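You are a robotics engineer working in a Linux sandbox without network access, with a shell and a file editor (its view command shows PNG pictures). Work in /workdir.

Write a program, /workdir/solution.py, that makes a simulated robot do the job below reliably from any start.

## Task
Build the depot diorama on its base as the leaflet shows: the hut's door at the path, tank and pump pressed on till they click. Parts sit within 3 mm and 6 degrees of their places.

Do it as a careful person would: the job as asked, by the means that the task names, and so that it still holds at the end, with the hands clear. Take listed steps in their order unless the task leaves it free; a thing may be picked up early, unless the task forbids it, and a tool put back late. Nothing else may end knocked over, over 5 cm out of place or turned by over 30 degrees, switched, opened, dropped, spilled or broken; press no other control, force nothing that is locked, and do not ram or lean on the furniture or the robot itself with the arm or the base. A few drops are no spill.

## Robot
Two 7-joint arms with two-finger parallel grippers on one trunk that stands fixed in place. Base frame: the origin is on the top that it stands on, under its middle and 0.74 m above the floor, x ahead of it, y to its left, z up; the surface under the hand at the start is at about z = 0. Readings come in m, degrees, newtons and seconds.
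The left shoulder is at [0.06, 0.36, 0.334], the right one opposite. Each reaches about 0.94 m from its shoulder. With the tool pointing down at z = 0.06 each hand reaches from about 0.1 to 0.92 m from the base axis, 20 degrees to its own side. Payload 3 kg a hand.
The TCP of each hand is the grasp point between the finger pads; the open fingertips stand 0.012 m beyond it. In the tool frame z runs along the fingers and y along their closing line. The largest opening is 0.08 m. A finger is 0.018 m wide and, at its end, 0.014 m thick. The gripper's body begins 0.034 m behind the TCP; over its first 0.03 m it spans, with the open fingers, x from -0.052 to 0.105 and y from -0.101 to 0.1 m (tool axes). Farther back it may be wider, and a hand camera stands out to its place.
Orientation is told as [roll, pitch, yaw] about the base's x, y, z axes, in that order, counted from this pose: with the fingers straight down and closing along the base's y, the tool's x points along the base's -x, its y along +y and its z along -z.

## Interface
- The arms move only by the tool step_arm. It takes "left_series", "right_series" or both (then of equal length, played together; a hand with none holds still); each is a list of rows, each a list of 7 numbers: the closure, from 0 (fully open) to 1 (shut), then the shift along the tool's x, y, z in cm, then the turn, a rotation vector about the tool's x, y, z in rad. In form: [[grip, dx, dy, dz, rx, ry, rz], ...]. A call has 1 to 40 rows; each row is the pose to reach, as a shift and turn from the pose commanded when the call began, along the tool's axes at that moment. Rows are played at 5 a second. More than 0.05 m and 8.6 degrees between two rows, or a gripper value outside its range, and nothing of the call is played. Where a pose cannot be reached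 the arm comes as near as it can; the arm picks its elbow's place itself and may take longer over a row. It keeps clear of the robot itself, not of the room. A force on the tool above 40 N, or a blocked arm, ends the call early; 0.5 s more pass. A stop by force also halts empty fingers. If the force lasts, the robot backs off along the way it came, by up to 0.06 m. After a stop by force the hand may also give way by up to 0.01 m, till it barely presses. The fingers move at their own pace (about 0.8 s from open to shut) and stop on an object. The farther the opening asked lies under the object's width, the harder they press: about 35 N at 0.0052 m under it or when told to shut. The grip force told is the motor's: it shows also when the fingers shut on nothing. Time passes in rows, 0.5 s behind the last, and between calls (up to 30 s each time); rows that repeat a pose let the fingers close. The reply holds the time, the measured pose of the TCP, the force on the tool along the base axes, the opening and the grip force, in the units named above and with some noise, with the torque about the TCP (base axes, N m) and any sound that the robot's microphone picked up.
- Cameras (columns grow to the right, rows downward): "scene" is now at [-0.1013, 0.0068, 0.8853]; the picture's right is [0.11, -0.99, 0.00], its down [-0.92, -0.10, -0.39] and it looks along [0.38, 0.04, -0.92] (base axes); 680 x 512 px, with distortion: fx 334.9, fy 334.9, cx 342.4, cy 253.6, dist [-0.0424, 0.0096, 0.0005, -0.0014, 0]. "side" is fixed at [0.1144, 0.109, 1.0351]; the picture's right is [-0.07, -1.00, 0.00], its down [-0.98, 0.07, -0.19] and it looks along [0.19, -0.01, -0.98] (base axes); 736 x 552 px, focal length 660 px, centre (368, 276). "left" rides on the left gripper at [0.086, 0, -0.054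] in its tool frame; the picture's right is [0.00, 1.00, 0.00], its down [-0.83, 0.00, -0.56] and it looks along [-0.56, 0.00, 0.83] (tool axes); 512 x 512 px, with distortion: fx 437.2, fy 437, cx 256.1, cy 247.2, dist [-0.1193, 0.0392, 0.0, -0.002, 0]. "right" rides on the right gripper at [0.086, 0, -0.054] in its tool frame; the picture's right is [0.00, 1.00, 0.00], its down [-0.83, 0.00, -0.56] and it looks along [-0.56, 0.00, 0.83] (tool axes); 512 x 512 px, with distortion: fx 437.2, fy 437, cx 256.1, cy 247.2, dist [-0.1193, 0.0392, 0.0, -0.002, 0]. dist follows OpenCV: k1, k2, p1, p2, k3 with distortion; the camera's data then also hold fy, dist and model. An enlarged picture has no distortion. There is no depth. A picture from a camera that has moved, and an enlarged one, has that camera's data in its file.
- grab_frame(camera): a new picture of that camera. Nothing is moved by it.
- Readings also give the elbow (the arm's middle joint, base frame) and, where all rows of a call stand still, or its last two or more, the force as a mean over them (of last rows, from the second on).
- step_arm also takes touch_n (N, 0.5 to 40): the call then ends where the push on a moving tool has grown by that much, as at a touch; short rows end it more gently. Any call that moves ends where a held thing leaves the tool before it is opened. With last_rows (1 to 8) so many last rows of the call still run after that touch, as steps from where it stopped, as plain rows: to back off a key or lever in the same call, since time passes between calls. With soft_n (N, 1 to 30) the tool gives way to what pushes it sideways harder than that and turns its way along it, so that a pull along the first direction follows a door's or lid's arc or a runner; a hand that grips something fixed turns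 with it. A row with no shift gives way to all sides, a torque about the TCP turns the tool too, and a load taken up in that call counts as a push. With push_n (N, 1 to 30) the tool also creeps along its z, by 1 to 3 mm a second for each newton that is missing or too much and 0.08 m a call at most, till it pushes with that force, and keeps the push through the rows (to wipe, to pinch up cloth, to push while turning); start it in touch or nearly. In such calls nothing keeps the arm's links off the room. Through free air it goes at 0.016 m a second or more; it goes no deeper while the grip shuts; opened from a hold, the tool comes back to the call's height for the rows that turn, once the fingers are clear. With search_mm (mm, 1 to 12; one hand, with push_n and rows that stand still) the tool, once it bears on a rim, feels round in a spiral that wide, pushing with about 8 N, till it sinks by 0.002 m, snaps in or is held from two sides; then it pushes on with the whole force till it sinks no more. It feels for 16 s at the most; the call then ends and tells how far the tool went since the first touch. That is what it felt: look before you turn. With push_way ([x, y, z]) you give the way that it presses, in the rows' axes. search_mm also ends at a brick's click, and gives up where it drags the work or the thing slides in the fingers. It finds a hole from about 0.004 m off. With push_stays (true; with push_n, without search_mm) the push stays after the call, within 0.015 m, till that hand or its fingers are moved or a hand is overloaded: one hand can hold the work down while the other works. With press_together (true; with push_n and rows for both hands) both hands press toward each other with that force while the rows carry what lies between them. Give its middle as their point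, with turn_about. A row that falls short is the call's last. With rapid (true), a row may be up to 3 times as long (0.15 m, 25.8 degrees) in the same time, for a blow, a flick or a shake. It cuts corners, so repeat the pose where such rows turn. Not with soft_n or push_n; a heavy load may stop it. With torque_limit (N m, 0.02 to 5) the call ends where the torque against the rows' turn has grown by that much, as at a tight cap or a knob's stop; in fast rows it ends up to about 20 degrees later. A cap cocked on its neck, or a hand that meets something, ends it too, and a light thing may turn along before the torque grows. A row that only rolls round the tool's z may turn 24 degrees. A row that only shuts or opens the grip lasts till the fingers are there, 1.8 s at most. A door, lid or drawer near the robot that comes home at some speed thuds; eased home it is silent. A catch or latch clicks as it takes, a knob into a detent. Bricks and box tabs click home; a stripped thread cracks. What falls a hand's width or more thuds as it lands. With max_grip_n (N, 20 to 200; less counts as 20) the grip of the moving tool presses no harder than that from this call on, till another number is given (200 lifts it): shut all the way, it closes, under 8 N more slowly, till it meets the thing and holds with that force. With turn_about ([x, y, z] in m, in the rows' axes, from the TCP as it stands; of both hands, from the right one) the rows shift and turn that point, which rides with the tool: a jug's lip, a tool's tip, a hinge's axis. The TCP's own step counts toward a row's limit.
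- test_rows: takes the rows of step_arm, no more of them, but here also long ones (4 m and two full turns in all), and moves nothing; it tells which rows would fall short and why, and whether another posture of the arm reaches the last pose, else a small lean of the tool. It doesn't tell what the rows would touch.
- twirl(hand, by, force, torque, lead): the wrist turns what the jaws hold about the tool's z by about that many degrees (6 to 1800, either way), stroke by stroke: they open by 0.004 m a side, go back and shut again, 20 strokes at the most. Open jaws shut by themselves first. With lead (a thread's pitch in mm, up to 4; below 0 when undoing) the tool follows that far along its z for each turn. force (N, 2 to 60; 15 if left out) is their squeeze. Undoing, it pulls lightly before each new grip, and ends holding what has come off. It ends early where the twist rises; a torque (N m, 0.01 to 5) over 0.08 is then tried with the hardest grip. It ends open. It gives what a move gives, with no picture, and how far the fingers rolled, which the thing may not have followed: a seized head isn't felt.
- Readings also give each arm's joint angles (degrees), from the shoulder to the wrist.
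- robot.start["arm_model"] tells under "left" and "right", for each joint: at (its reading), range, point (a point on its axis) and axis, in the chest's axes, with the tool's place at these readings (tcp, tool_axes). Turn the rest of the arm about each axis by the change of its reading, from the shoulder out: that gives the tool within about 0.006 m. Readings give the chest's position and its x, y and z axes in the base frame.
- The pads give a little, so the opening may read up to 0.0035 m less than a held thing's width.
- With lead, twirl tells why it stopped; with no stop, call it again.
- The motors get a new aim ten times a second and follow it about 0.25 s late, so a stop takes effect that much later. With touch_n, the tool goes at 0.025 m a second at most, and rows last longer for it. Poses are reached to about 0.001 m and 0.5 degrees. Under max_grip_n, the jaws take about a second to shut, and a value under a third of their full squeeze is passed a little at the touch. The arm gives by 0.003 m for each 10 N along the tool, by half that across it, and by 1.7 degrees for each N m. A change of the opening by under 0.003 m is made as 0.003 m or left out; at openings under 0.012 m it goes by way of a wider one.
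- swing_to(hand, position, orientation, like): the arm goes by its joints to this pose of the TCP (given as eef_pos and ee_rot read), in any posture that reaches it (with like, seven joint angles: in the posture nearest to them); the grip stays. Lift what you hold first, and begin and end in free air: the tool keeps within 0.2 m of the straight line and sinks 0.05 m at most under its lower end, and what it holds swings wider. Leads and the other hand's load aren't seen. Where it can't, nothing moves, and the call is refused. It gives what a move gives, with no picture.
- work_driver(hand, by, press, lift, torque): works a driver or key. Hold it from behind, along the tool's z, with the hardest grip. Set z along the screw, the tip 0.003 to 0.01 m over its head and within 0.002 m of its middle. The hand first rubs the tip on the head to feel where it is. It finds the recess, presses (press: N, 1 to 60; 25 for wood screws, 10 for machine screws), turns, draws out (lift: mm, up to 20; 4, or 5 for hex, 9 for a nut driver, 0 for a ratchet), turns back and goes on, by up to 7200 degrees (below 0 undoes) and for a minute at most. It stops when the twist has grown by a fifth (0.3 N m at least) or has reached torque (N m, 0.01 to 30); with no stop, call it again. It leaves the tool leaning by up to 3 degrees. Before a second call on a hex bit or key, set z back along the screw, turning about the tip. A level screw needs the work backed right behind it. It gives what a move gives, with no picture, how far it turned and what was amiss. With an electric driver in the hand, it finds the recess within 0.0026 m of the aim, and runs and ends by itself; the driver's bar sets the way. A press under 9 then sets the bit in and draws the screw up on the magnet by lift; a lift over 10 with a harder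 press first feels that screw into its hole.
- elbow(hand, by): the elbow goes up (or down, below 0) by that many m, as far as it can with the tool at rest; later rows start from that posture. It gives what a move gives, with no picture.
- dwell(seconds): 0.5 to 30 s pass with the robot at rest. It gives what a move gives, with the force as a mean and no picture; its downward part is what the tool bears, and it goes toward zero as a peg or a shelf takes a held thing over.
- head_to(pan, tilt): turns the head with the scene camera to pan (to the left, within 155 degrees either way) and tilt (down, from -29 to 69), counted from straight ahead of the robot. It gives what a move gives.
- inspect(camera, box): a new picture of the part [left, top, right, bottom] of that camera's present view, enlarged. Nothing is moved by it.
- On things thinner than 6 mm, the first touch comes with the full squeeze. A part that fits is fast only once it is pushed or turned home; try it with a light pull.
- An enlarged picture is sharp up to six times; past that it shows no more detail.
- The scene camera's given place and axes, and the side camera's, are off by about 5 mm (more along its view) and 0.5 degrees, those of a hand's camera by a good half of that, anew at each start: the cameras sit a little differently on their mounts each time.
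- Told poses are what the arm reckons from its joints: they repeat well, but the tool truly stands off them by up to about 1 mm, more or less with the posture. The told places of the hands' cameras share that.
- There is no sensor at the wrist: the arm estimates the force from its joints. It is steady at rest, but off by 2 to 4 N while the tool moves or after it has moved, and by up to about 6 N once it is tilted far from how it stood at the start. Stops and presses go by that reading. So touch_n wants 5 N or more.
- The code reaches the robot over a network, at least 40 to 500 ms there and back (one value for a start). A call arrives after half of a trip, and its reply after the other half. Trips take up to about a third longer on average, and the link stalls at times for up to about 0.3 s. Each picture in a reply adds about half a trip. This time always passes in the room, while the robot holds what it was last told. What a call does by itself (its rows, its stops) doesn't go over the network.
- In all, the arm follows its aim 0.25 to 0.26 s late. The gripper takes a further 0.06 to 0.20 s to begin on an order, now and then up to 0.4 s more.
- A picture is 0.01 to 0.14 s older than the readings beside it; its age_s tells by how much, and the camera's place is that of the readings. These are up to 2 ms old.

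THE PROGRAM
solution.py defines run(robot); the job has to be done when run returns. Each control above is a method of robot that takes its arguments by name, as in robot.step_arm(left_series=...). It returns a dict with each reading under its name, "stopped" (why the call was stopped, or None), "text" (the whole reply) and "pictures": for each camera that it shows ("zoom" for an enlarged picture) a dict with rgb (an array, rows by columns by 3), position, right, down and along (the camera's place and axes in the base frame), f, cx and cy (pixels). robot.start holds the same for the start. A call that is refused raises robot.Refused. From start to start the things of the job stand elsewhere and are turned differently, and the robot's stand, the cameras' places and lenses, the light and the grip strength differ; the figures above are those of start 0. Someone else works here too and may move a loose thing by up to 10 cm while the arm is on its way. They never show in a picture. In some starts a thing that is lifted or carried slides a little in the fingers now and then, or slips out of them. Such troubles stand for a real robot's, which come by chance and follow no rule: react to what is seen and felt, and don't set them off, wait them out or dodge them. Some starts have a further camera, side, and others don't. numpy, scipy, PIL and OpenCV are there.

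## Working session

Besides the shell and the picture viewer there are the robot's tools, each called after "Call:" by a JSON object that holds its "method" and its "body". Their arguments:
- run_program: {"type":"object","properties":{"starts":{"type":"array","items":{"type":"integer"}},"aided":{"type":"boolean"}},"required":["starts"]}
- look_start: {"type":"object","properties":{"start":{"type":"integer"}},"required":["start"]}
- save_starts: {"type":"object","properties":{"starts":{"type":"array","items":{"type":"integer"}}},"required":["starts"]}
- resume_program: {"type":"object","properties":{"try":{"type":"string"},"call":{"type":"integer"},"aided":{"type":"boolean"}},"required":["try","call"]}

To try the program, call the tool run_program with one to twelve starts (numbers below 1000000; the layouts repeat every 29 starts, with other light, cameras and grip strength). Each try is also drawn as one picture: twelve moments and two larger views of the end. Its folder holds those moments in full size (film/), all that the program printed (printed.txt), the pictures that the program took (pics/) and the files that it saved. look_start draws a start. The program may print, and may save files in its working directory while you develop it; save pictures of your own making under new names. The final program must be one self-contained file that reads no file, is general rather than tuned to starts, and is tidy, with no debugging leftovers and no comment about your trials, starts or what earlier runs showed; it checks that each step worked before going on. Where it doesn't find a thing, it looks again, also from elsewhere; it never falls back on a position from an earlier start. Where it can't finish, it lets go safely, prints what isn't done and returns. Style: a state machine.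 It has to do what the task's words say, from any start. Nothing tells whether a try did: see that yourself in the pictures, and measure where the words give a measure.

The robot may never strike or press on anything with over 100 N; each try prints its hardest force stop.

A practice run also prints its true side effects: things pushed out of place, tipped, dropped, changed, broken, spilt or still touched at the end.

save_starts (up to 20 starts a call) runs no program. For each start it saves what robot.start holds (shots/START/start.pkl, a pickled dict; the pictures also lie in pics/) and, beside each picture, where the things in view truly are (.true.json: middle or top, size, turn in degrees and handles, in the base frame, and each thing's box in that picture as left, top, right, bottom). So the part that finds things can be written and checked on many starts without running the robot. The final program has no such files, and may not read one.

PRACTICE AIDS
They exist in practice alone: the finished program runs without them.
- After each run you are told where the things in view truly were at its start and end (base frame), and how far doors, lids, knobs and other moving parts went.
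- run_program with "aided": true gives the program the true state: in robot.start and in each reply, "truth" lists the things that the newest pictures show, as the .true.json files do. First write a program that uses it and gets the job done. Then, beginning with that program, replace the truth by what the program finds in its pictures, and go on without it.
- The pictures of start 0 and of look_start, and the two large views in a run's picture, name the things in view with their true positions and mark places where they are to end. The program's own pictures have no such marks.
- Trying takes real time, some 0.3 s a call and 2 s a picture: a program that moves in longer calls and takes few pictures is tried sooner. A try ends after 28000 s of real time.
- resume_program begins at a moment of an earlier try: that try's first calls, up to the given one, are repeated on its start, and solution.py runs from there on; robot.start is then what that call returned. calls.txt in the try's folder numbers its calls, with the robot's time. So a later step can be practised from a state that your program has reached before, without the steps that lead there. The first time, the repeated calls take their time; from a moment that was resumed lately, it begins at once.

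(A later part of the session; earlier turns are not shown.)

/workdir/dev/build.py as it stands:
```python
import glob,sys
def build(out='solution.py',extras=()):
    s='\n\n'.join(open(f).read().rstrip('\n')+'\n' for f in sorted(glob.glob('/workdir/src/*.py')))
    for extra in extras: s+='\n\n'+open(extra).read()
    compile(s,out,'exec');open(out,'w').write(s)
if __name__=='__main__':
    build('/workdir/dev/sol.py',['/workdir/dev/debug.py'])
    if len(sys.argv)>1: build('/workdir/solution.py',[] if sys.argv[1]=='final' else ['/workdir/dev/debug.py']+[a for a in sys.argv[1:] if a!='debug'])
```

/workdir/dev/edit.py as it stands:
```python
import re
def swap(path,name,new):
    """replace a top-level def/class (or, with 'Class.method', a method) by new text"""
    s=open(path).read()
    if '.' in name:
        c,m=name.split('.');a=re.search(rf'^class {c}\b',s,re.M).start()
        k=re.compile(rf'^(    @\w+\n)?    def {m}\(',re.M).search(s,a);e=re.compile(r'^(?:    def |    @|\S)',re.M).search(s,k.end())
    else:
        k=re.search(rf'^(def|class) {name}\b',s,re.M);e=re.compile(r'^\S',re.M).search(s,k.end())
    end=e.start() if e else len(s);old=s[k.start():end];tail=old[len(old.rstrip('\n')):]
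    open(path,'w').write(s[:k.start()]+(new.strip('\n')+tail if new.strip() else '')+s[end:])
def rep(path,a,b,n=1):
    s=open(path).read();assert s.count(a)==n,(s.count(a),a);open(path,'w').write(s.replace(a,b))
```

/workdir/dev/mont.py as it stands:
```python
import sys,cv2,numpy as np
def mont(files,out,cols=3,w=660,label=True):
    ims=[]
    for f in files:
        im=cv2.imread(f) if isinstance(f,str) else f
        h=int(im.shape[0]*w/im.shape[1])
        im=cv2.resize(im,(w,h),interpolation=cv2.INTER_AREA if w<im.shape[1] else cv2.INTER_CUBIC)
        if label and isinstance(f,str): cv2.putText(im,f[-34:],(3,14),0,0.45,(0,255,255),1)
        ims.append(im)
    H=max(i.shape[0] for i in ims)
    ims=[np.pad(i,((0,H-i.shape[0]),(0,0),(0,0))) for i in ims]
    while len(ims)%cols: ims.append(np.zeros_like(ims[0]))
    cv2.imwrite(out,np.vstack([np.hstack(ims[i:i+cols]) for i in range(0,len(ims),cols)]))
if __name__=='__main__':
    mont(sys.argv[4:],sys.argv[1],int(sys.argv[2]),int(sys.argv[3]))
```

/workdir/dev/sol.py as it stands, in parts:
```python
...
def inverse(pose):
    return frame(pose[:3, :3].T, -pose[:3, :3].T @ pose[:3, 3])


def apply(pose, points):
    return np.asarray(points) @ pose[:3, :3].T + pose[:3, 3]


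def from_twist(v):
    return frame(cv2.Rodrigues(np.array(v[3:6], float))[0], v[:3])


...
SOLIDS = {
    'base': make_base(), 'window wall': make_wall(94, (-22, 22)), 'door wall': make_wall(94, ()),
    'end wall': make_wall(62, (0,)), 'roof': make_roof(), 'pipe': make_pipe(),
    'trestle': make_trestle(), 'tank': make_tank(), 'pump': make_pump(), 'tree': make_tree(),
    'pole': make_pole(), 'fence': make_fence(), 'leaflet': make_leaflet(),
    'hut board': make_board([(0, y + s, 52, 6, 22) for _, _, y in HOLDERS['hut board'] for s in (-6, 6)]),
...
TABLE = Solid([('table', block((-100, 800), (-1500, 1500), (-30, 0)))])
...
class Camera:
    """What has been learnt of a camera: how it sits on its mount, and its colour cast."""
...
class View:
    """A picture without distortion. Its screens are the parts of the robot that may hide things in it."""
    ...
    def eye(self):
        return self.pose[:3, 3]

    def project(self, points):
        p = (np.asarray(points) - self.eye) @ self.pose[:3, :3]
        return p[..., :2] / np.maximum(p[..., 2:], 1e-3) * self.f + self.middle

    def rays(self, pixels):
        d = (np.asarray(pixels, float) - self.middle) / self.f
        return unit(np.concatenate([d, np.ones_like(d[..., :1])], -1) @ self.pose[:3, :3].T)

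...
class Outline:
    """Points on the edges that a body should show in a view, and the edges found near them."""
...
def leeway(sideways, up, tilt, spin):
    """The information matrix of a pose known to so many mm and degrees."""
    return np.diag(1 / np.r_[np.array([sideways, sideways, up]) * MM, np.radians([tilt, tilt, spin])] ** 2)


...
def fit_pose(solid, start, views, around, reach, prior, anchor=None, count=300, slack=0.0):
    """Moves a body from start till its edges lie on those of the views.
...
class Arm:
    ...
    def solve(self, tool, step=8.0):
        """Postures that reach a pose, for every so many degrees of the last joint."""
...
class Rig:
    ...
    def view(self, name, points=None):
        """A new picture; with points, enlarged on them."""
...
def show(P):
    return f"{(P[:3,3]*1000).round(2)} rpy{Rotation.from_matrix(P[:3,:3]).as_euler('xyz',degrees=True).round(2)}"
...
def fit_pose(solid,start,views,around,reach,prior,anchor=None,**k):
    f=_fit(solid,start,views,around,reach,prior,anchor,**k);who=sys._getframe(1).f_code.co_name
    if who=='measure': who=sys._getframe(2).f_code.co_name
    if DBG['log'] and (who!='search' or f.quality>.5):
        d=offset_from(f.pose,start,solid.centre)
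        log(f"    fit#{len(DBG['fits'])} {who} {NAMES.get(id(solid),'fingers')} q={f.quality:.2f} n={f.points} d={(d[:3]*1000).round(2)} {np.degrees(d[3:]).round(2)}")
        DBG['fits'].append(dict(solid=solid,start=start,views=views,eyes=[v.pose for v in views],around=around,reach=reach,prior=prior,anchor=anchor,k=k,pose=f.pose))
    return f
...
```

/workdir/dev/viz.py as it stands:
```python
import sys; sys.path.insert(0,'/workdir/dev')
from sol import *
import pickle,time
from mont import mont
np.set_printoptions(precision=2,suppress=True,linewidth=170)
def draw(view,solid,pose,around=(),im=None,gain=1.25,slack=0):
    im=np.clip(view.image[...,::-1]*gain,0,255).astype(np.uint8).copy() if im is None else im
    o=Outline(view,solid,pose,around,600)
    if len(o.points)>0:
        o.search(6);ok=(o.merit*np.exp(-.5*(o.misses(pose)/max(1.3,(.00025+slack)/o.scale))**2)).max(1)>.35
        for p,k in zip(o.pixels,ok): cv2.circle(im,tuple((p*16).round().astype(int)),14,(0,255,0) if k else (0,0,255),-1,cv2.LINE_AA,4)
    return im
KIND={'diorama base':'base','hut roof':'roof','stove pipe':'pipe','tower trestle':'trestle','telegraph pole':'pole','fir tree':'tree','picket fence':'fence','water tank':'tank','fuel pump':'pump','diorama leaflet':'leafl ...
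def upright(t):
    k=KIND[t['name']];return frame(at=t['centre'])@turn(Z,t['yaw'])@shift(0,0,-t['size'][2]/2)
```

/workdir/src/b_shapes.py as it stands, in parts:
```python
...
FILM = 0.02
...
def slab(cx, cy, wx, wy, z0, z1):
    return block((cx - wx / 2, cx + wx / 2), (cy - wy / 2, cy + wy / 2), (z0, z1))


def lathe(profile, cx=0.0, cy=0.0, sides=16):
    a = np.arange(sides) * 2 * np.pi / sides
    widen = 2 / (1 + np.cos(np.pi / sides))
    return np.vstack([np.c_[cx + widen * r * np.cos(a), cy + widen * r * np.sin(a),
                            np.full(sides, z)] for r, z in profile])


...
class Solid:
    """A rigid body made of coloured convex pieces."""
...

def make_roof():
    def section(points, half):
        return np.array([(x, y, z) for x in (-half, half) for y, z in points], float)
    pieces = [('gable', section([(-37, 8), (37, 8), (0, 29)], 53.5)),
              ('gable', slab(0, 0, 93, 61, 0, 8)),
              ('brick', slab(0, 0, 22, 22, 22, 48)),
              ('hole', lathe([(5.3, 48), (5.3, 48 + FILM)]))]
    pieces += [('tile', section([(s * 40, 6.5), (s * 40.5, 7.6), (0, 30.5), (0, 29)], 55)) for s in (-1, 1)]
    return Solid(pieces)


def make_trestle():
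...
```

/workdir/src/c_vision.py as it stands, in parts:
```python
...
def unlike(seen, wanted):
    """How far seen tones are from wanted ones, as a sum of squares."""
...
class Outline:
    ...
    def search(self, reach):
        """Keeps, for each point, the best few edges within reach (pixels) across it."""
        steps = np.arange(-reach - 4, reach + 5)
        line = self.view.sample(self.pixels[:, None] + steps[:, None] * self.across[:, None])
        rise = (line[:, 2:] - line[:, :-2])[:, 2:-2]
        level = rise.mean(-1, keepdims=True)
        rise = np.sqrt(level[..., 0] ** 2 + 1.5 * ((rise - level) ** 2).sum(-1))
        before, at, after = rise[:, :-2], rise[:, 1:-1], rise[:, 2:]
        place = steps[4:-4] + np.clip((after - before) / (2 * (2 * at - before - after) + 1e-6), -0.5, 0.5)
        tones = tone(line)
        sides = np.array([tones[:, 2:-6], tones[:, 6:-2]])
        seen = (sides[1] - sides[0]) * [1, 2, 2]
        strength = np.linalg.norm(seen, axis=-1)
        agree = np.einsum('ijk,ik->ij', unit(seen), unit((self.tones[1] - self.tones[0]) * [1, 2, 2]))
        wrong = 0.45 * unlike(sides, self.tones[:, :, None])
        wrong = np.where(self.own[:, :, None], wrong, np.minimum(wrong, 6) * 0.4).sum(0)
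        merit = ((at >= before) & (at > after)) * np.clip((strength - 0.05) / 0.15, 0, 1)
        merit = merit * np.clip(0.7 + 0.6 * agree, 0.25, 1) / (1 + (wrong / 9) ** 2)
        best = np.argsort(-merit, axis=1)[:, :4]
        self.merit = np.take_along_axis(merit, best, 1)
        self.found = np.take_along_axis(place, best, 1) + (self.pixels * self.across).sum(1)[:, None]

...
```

View /tmp/o.png

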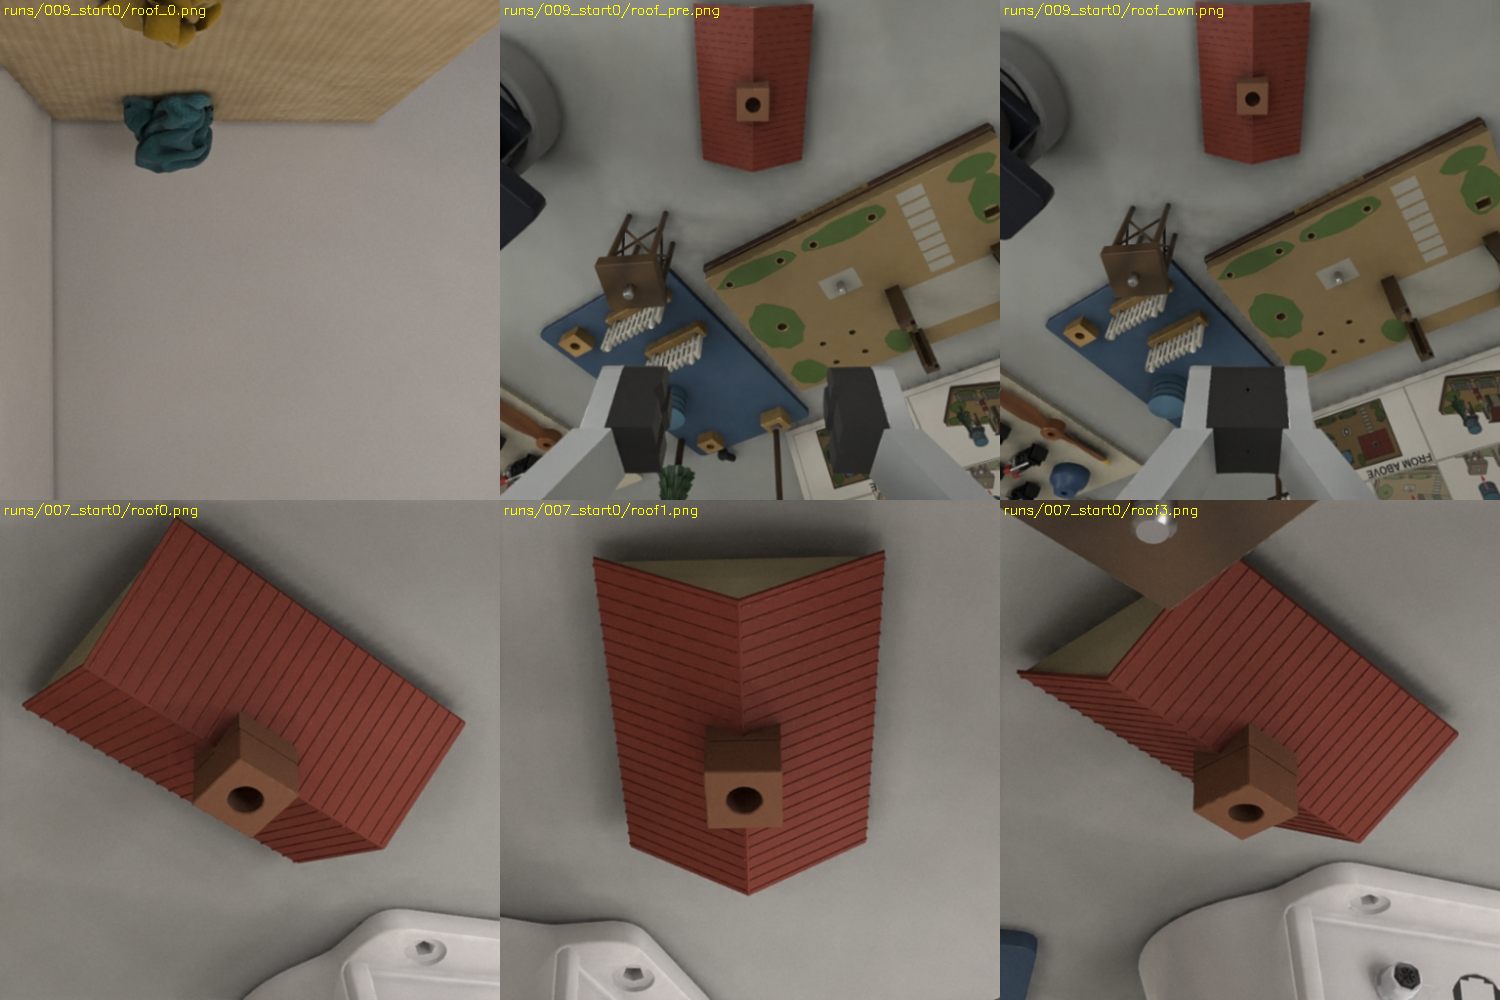

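```bash
cd /workdir && cat > dev/old.py <<'E'
"""views from the exploration pickles (start 0), with the bundle-adjusted mounts"""
from viz import *
he,_=pickle.load(open('/workdir/dev/ba.pkl','rb'));W=pickle.load(open('/workdir/dev/W0.pkl','rb'))
def load(f,gain=128/np.array([128,126,120.])):
    cam,p,r=pickle.load(open(f,'rb'));c=Camera(cam);c.correction=from_twist(he[int(cam=='right')]);c.gain=gain;return View(p,c)
def tri(views,pix):
    A=np.zeros((3,3));b=np.zeros(3)
    for v,p in zip(views,pix):
        if p is None: continue
        d=v.rays(np.array(p,float));M=np.eye(3)-np.outer(d,d);A+=M;b+=M@v.eye
    x=np.linalg.solve(A,b);return x,[np.linalg.norm(v.project(x)-p).round(1) for v,p in zip(views,pix) if p is not None]
def wire(view,solid,pose,scale=2,gain=1.5,crop=None):
    im=cv2.resize(np.clip(view.rgb[...,::-1]*gain,0,255).astype(np.uint8),None,fx=scale,fy=scale,interpolation=cv2.INTER_CUBIC)
    for p in Outline(view,solid,pose,(),900).pixels: cv2.circle(im,tuple((((p+.5)*scale-.5)*16).round().astype(int)),12,(0,255,0),-1,cv2.LINE_AA,4)
    return im
E
cat > dev/tmp.py <<'E'
from old import *
vs=[load(f'runs/007_start0/roof{i}.pkl') for i in (0,1,3)]
f=fit_pose(SOLIDS['roof'],W['roof'],vs,[(TABLE,np.eye(4))],.002,leeway(3,1,.3,3));print(f.quality,show(f.pose))
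k=512/500
P={'eaveA':[(176,17),(384,51),None],'ridgeL':[(84,166),(239,100),(107,179)],'eaveB':[(23,205),(94,57),(18,171)],'eaveC':[(465,222),(367,340),(458,232)],'ridgeR':[(384,349),(248,395),(360,342)],'eaveD':[(297,362),(130,347),None],
'hole':[(245,299),(244,299),(246,312)],'c1':[(240,258),(282,270),(247,282)],'c2':[(298,300),(283,327),(297,313)],'c3':[(249,340),(207,327),(243,339)],'c4':[(193,302),(204,271),(192,310)]}
for n,p in P.items():
    x,e=tri(vs,[None if q is None else (np.array(q)+.5)*k-.5 for q in p]);print(n,(apply(inverse(f.pose),x)*1000).round(1),e)
mont([wire(v,SOLIDS['roof'],f.pose) for v in vs[:2]],'/tmp/o.png',2,800)
E
python3 dev/tmp.py
```

```text
0.5682555718046163 [119.25 163.3    1.41] rpy[ -0.89   1.25 140.79]
eaveA [-54.9  40.7   7. ] [np.float64(0.3), np.float64(0.2)]
ridgeL [-55.2  -0.4  30.5] [np.float64(1.4), np.float64(0.8), np.float64(1.2)]
eaveB [-54.4 -40.7   5.7] [np.float64(1.2), np.float64(0.7), np.float64(1.0)]
eaveC [57.9 41.6  9.7] [np.float64(0.8), np.float64(1.1), np.float64(1.6)]
ridgeR [58.2 -0.  33.3] [np.float64(0.8), np.float64(0.7), np.float64(1.2)]
eaveD [ 58.4 -40.3   9.5] [np.float64(1.3), np.float64(1.3)]
hole [ 1.  -0.3 47.3] [np.float64(0.5), np.float64(0.3), np.float64(0.5)]
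c1 [-9.9 10.4 47.1] [np.float64(1.4), np.float64(1.3), np.float64(2.6)]
c2 [11.6 10.4 48.4] [np.float64(4.1), np.float64(1.8), np.float64(3.5)]
c3 [ 11.9 -11.5  47.6] [np.float64(2.6), np.float64(0.6), np.float64(2.0)]
c4 [ -9.7 -11.3  46.6] [np.float64(1.1), np.float64(0.6), np.float64(1.4)]
```

View /tmp/o.png

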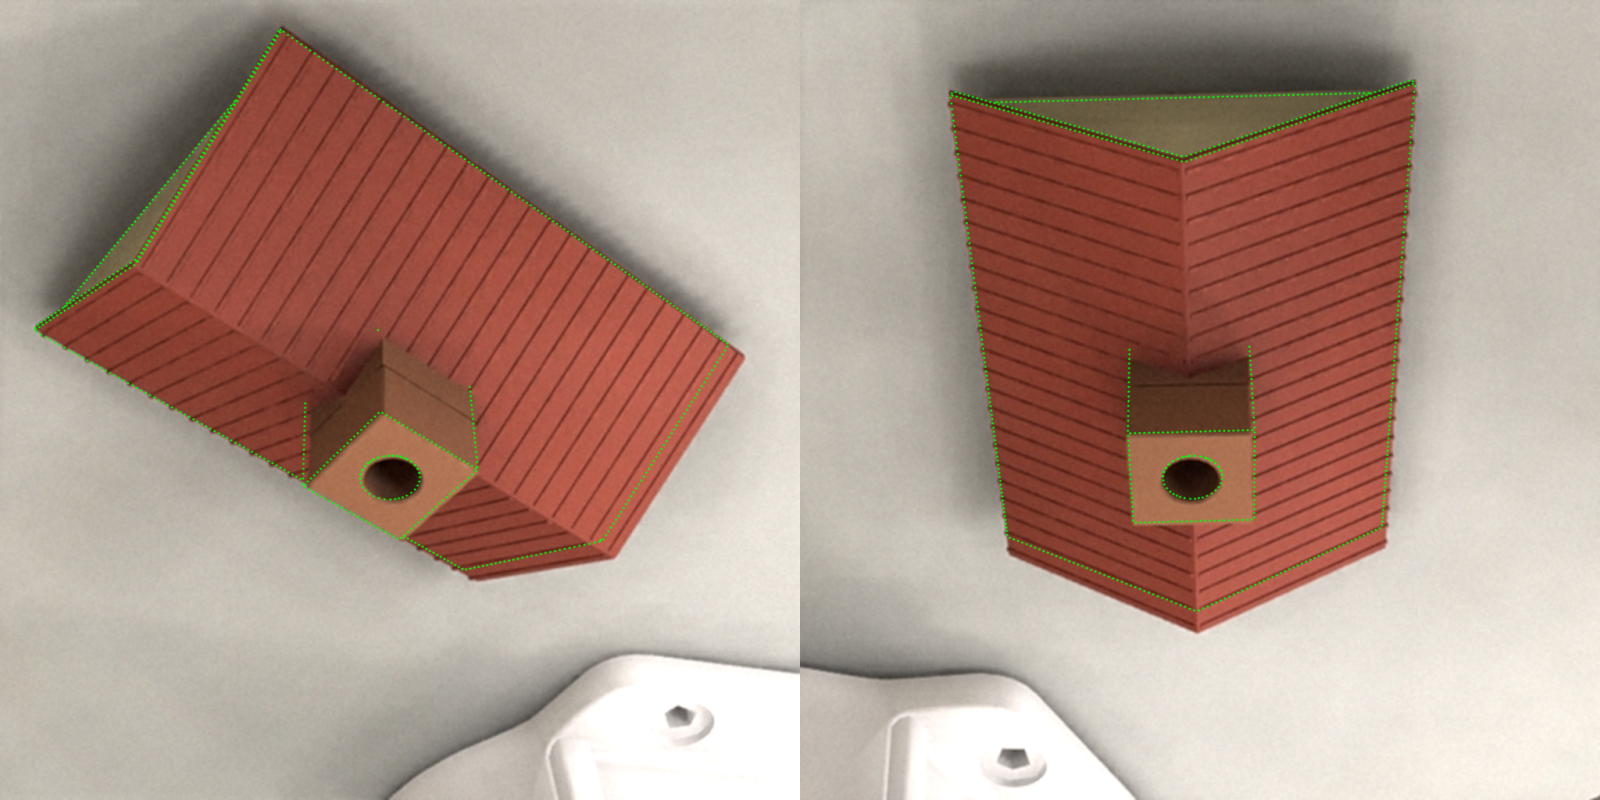

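```bash
cd /workdir && cat > dev/tmp0.py <<'E'
from edit import *
swap('src/b_shapes.py','make_roof','''
def make_roof():
    def section(points, half):
        return np.array([(x, y, z) for x in (-half, half) for y, z in points], float)
    pieces = [('gable', section([(-39, 8), (39, 8), (0, 31)], 55)),
              ('gable', slab(0, 0, 93, 61, 0, 8)),
              ('brick', slab(0, 0, 22, 22, 22, 48)),
              ('hole', lathe([(5.3, 48), (5.3, 48 + FILM)]))]
    pieces += [('tile', section([(s * 40, 7.4), (s * 40.6, 8.5), (0, 32.3), (0, 31)], 56.5)) for s in (-1, 1)]
    return Solid(pieces)
''')
rep('src/c_vision.py','''        wrong = np.where(self.own[:, :, None], wrong, np.minimum(wrong, 6) * 0.4).sum(0)
''','''        swapped = np.clip(np.minimum(wrong, 12) - 3 * 0.45 * unlike(sides, self.tones[::-1, :, None]), 0, None)
        wrong = np.where(self.own[:, :, None], wrong, np.minimum(wrong, 6) * 0.4 + swapped).sum(0)
''')
E
python3 dev/tmp0.py; python3 dev/build.py; python3 dev/tmp.py
```

```text
0.6545529097404923 [117.5  164.38   1.29] rpy[ -0.49  -0.24 141.05]
eaveA [-56.5  40.7   8.3] [np.float64(0.3), np.float64(0.2)]
ridgeL [-56.4  -0.2  32.1] [np.float64(1.4), np.float64(0.8), np.float64(1.2)]
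eaveB [-56.5 -40.7   7.6] [np.float64(1.2), np.float64(0.7), np.float64(1.0)]
eaveC [56.3 41.1  8. ] [np.float64(0.8), np.float64(1.1), np.float64(1.6)]
ridgeR [57.  -0.3 31.9] [np.float64(0.8), np.float64(0.7), np.float64(1.2)]
eaveD [ 56.4 -40.7   8.4] [np.float64(1.3), np.float64(1.3)]
hole [ 0.2 -0.2 47.4] [np.float64(0.5), np.float64(0.3), np.float64(0.5)]
c1 [-10.7  10.5  47.4] [np.float64(1.4), np.float64(1.3), np.float64(2.6)]
c2 [10.8 10.4 48.1] [np.float64(4.1), np.float64(1.8), np.float64(3.5)]
c3 [ 11.  -11.4  47.4] [np.float64(2.6), np.float64(0.6), np.float64(2.0)]
c4 [-10.6 -11.1  47. ] [np.float64(1.1), np.float64(0.6), np.float64(1.4)]
```

View /tmp/o.png

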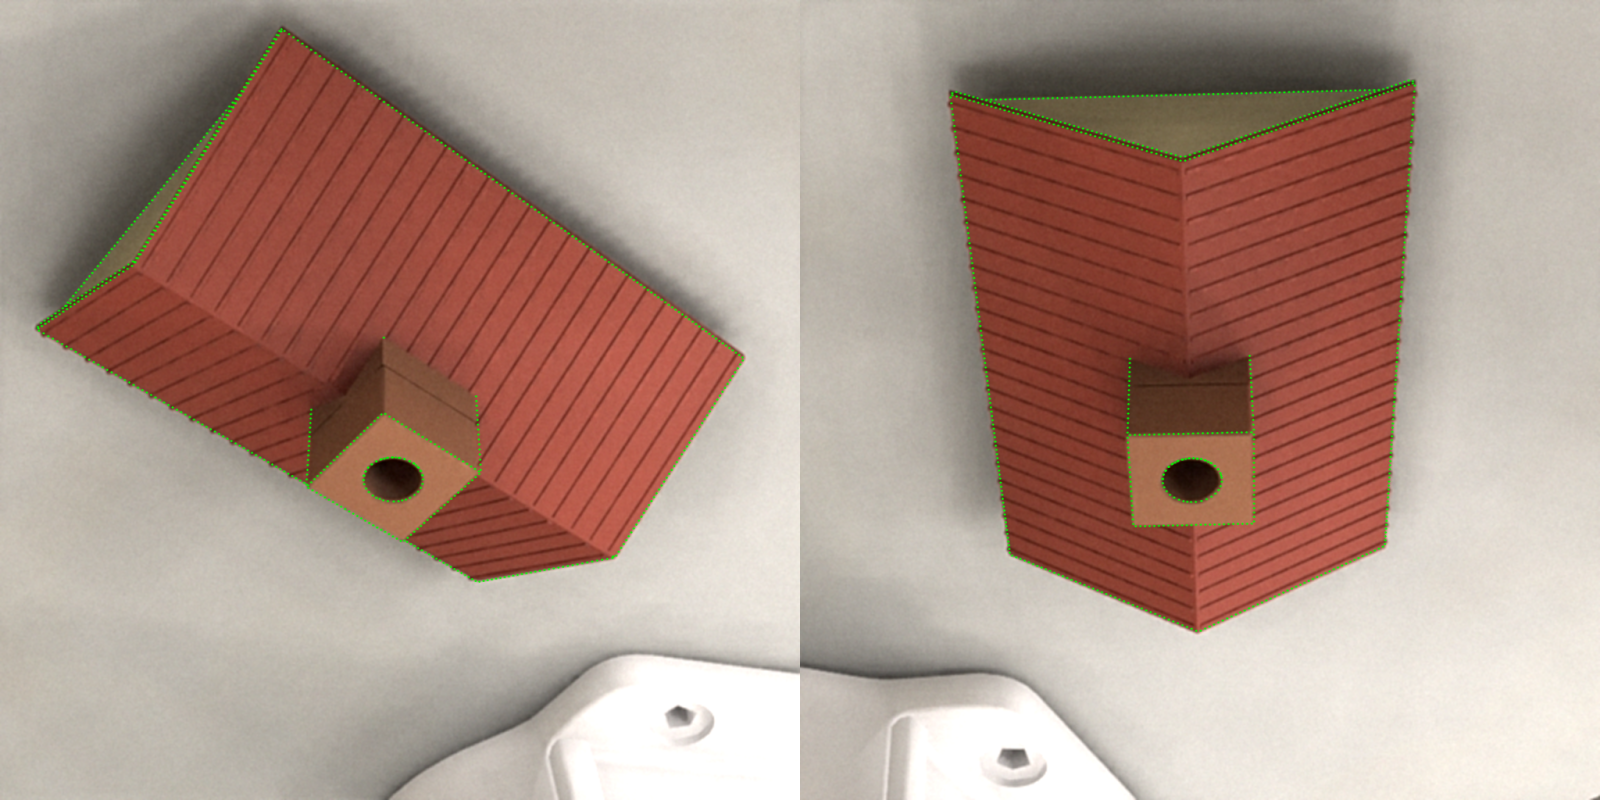

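```bash
cd /workdir && ls runs/011_start3 runs/011_start3/film | tr '\n' ' '; cat dev/x_margin.py; cat runs/012_start3/printed.txt | head -30; python3 dev/mont.py /tmp/o.png 2 750 $(ls runs/011_start3/film/* | tail -2)
```

```text
runs/011_start3: calls.txt film film.png log.txt pics printed.txt solution.py state  runs/011_start3/film: 00_0s.png 01_14s.png 02_32s.png 03_52s.png 04_70s.png 05_91s.png 06_103s.png 07_125s.png 08_149s.png 09_178s.png 10_209s.png 11_237s.png def run(robot):
    b=start(robot);rig=b.rig
    for h in HANDS: rig.swing(h,PARK[h])
    arm=rig.arms['right']
    def probe(tag,way,n=40,step=.005):
        T=rig.tool('right');poses=[shift(*way*step*k)@T for k in range(1,n+1)]
        rows=[[0.7,*(to_twist(inverse(T)@p)[:3]*100).tolist(),0,0,0] for p in poses]
        r=robot.test_rows(right_series=rows);msg=r.get('right hand would fall short')
        if not msg: print(tag,'free');k=n
        else:
            import re;k=int(re.search(r'\d+',msg).group())
        q=arm.follow(rig.posture('right'),poses[:k])
        if q is None: print(tag,'nofollow',str(msg)[:60]);return
        A=arm.balls(arm.frames(q[-1]))[0];D=cdist(A,rig.balls('left'))-BALL_SIZE-BALL_SIZE[:,None];i,j=np.unravel_index(D.argmin(),D.shape);M=cdist(A,MAST.skin).min(1)-BALL_SIZE
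        hs=apply(poses[k-1],hand_skin(rig.opening('right'),rig.opening('right')))
        hh=cKDTree(apply(rig.tool('left'),hand_skin(rig.opening('left'),rig.opening('left')))).query(hs)[0].min()
        print(tag,k,f"rival {D.min()*1000:.0f} L{BALL_LINK[i]}-L{BALL_LINK[j]} hands {hh*1000:.0f} mast {M.min()*1000:.0f} L{BALL_LINK[M.argmin()]} box {cKDTree(MAST.skin).query(hs)[0].min()*1000:.0f}",'body' if 'body' in str(msg) else str(msg)[:90])
    def go(h,T):
        sp=b.crew.space(h);q,c=sp.postures(T,load_balls(.02));b.crew.swing(h,q[0])
    for h in HANDS: rig.set_jaws(h,.02)
    D=frame(DOWN)
    for tag,T,way in (('mast y',shift(0,-.18,.3)@turn(X,30)@turn(Z,90)@D,Y),('mast x',shift(.2,0,.25)@turn(Z,90)@D,-X),('mast fore',shift(.22,.17,.2)@turn(Z,90)@D,-X),
                      ('shoulder',shift(.3,.3,.22)@turn(Z,90)@D,-X),('shoulder y',shift(.16,.1,.22)@turn(Z,60)@D,Y)):
        try: go('right',T);probe(tag,way)
        except Exception as e: print(tag,repr(e)[:80])
    go('right',shift(.38,-.3,.35)@D)
    L=shift(*MEETING)@turn(X,-45)@turn(Z,-90)@D;go('left',L)
    R=shift(*MEETING)@turn(X,45)@turn(Z,90)@D@shift(z=-.09);go('right',R);probe('hands',R[:3,2],40,.0025)
    rig.glide('right',[R@shift(z=.06)],pace=.004,touch_n=6);print(twist(inverse(R)@rig.tool('right')));probe('hands',R[:3,2],30,.001)
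mast y IndexError('index 0 is out of bounds for axis 0 with size 0')
mast x 26 rival 165 L8-L2 hands 437 mast -13 L8 box 2 body
mast fore 22 rival 13 L8-L2 hands 325 mast 43 L5 box 114 row 22, 23, 24, 25, 26, 27, 28, 29, 30, 31, 32, 33, 34, 35, 36, 37, 38, 39, 40 (row 22: th
shoulder 10 rival 1 L8-L2 hands 176 mast 162 L3 box 290 row 10, 11, 12, 13, 14, 15, 16, 17, 18, 19, 20, 21, 22, 23, 24, 25, 26, 27, 28, 29, 30, 31
shoulder y 12 rival 4 L8-L2 hands 307 mast 79 L5 box 120 row 12, 13, 14, 15, 16, 17, 18, 19, 20, 21, 22, 23, 24, 25, 26, 27, 28, 29, 30, 31, 32, 33
hands free
hands 40 rival -25 L8-L8 hands 0 mast 217 L0 box 290 None
[-0.57  0.4  59.74]mm [ 0.03 -0.3  -0.07]deg
hands free
hands 30 rival -19 L8-L8 hands 0 mast 217 L0 box 295 None
```

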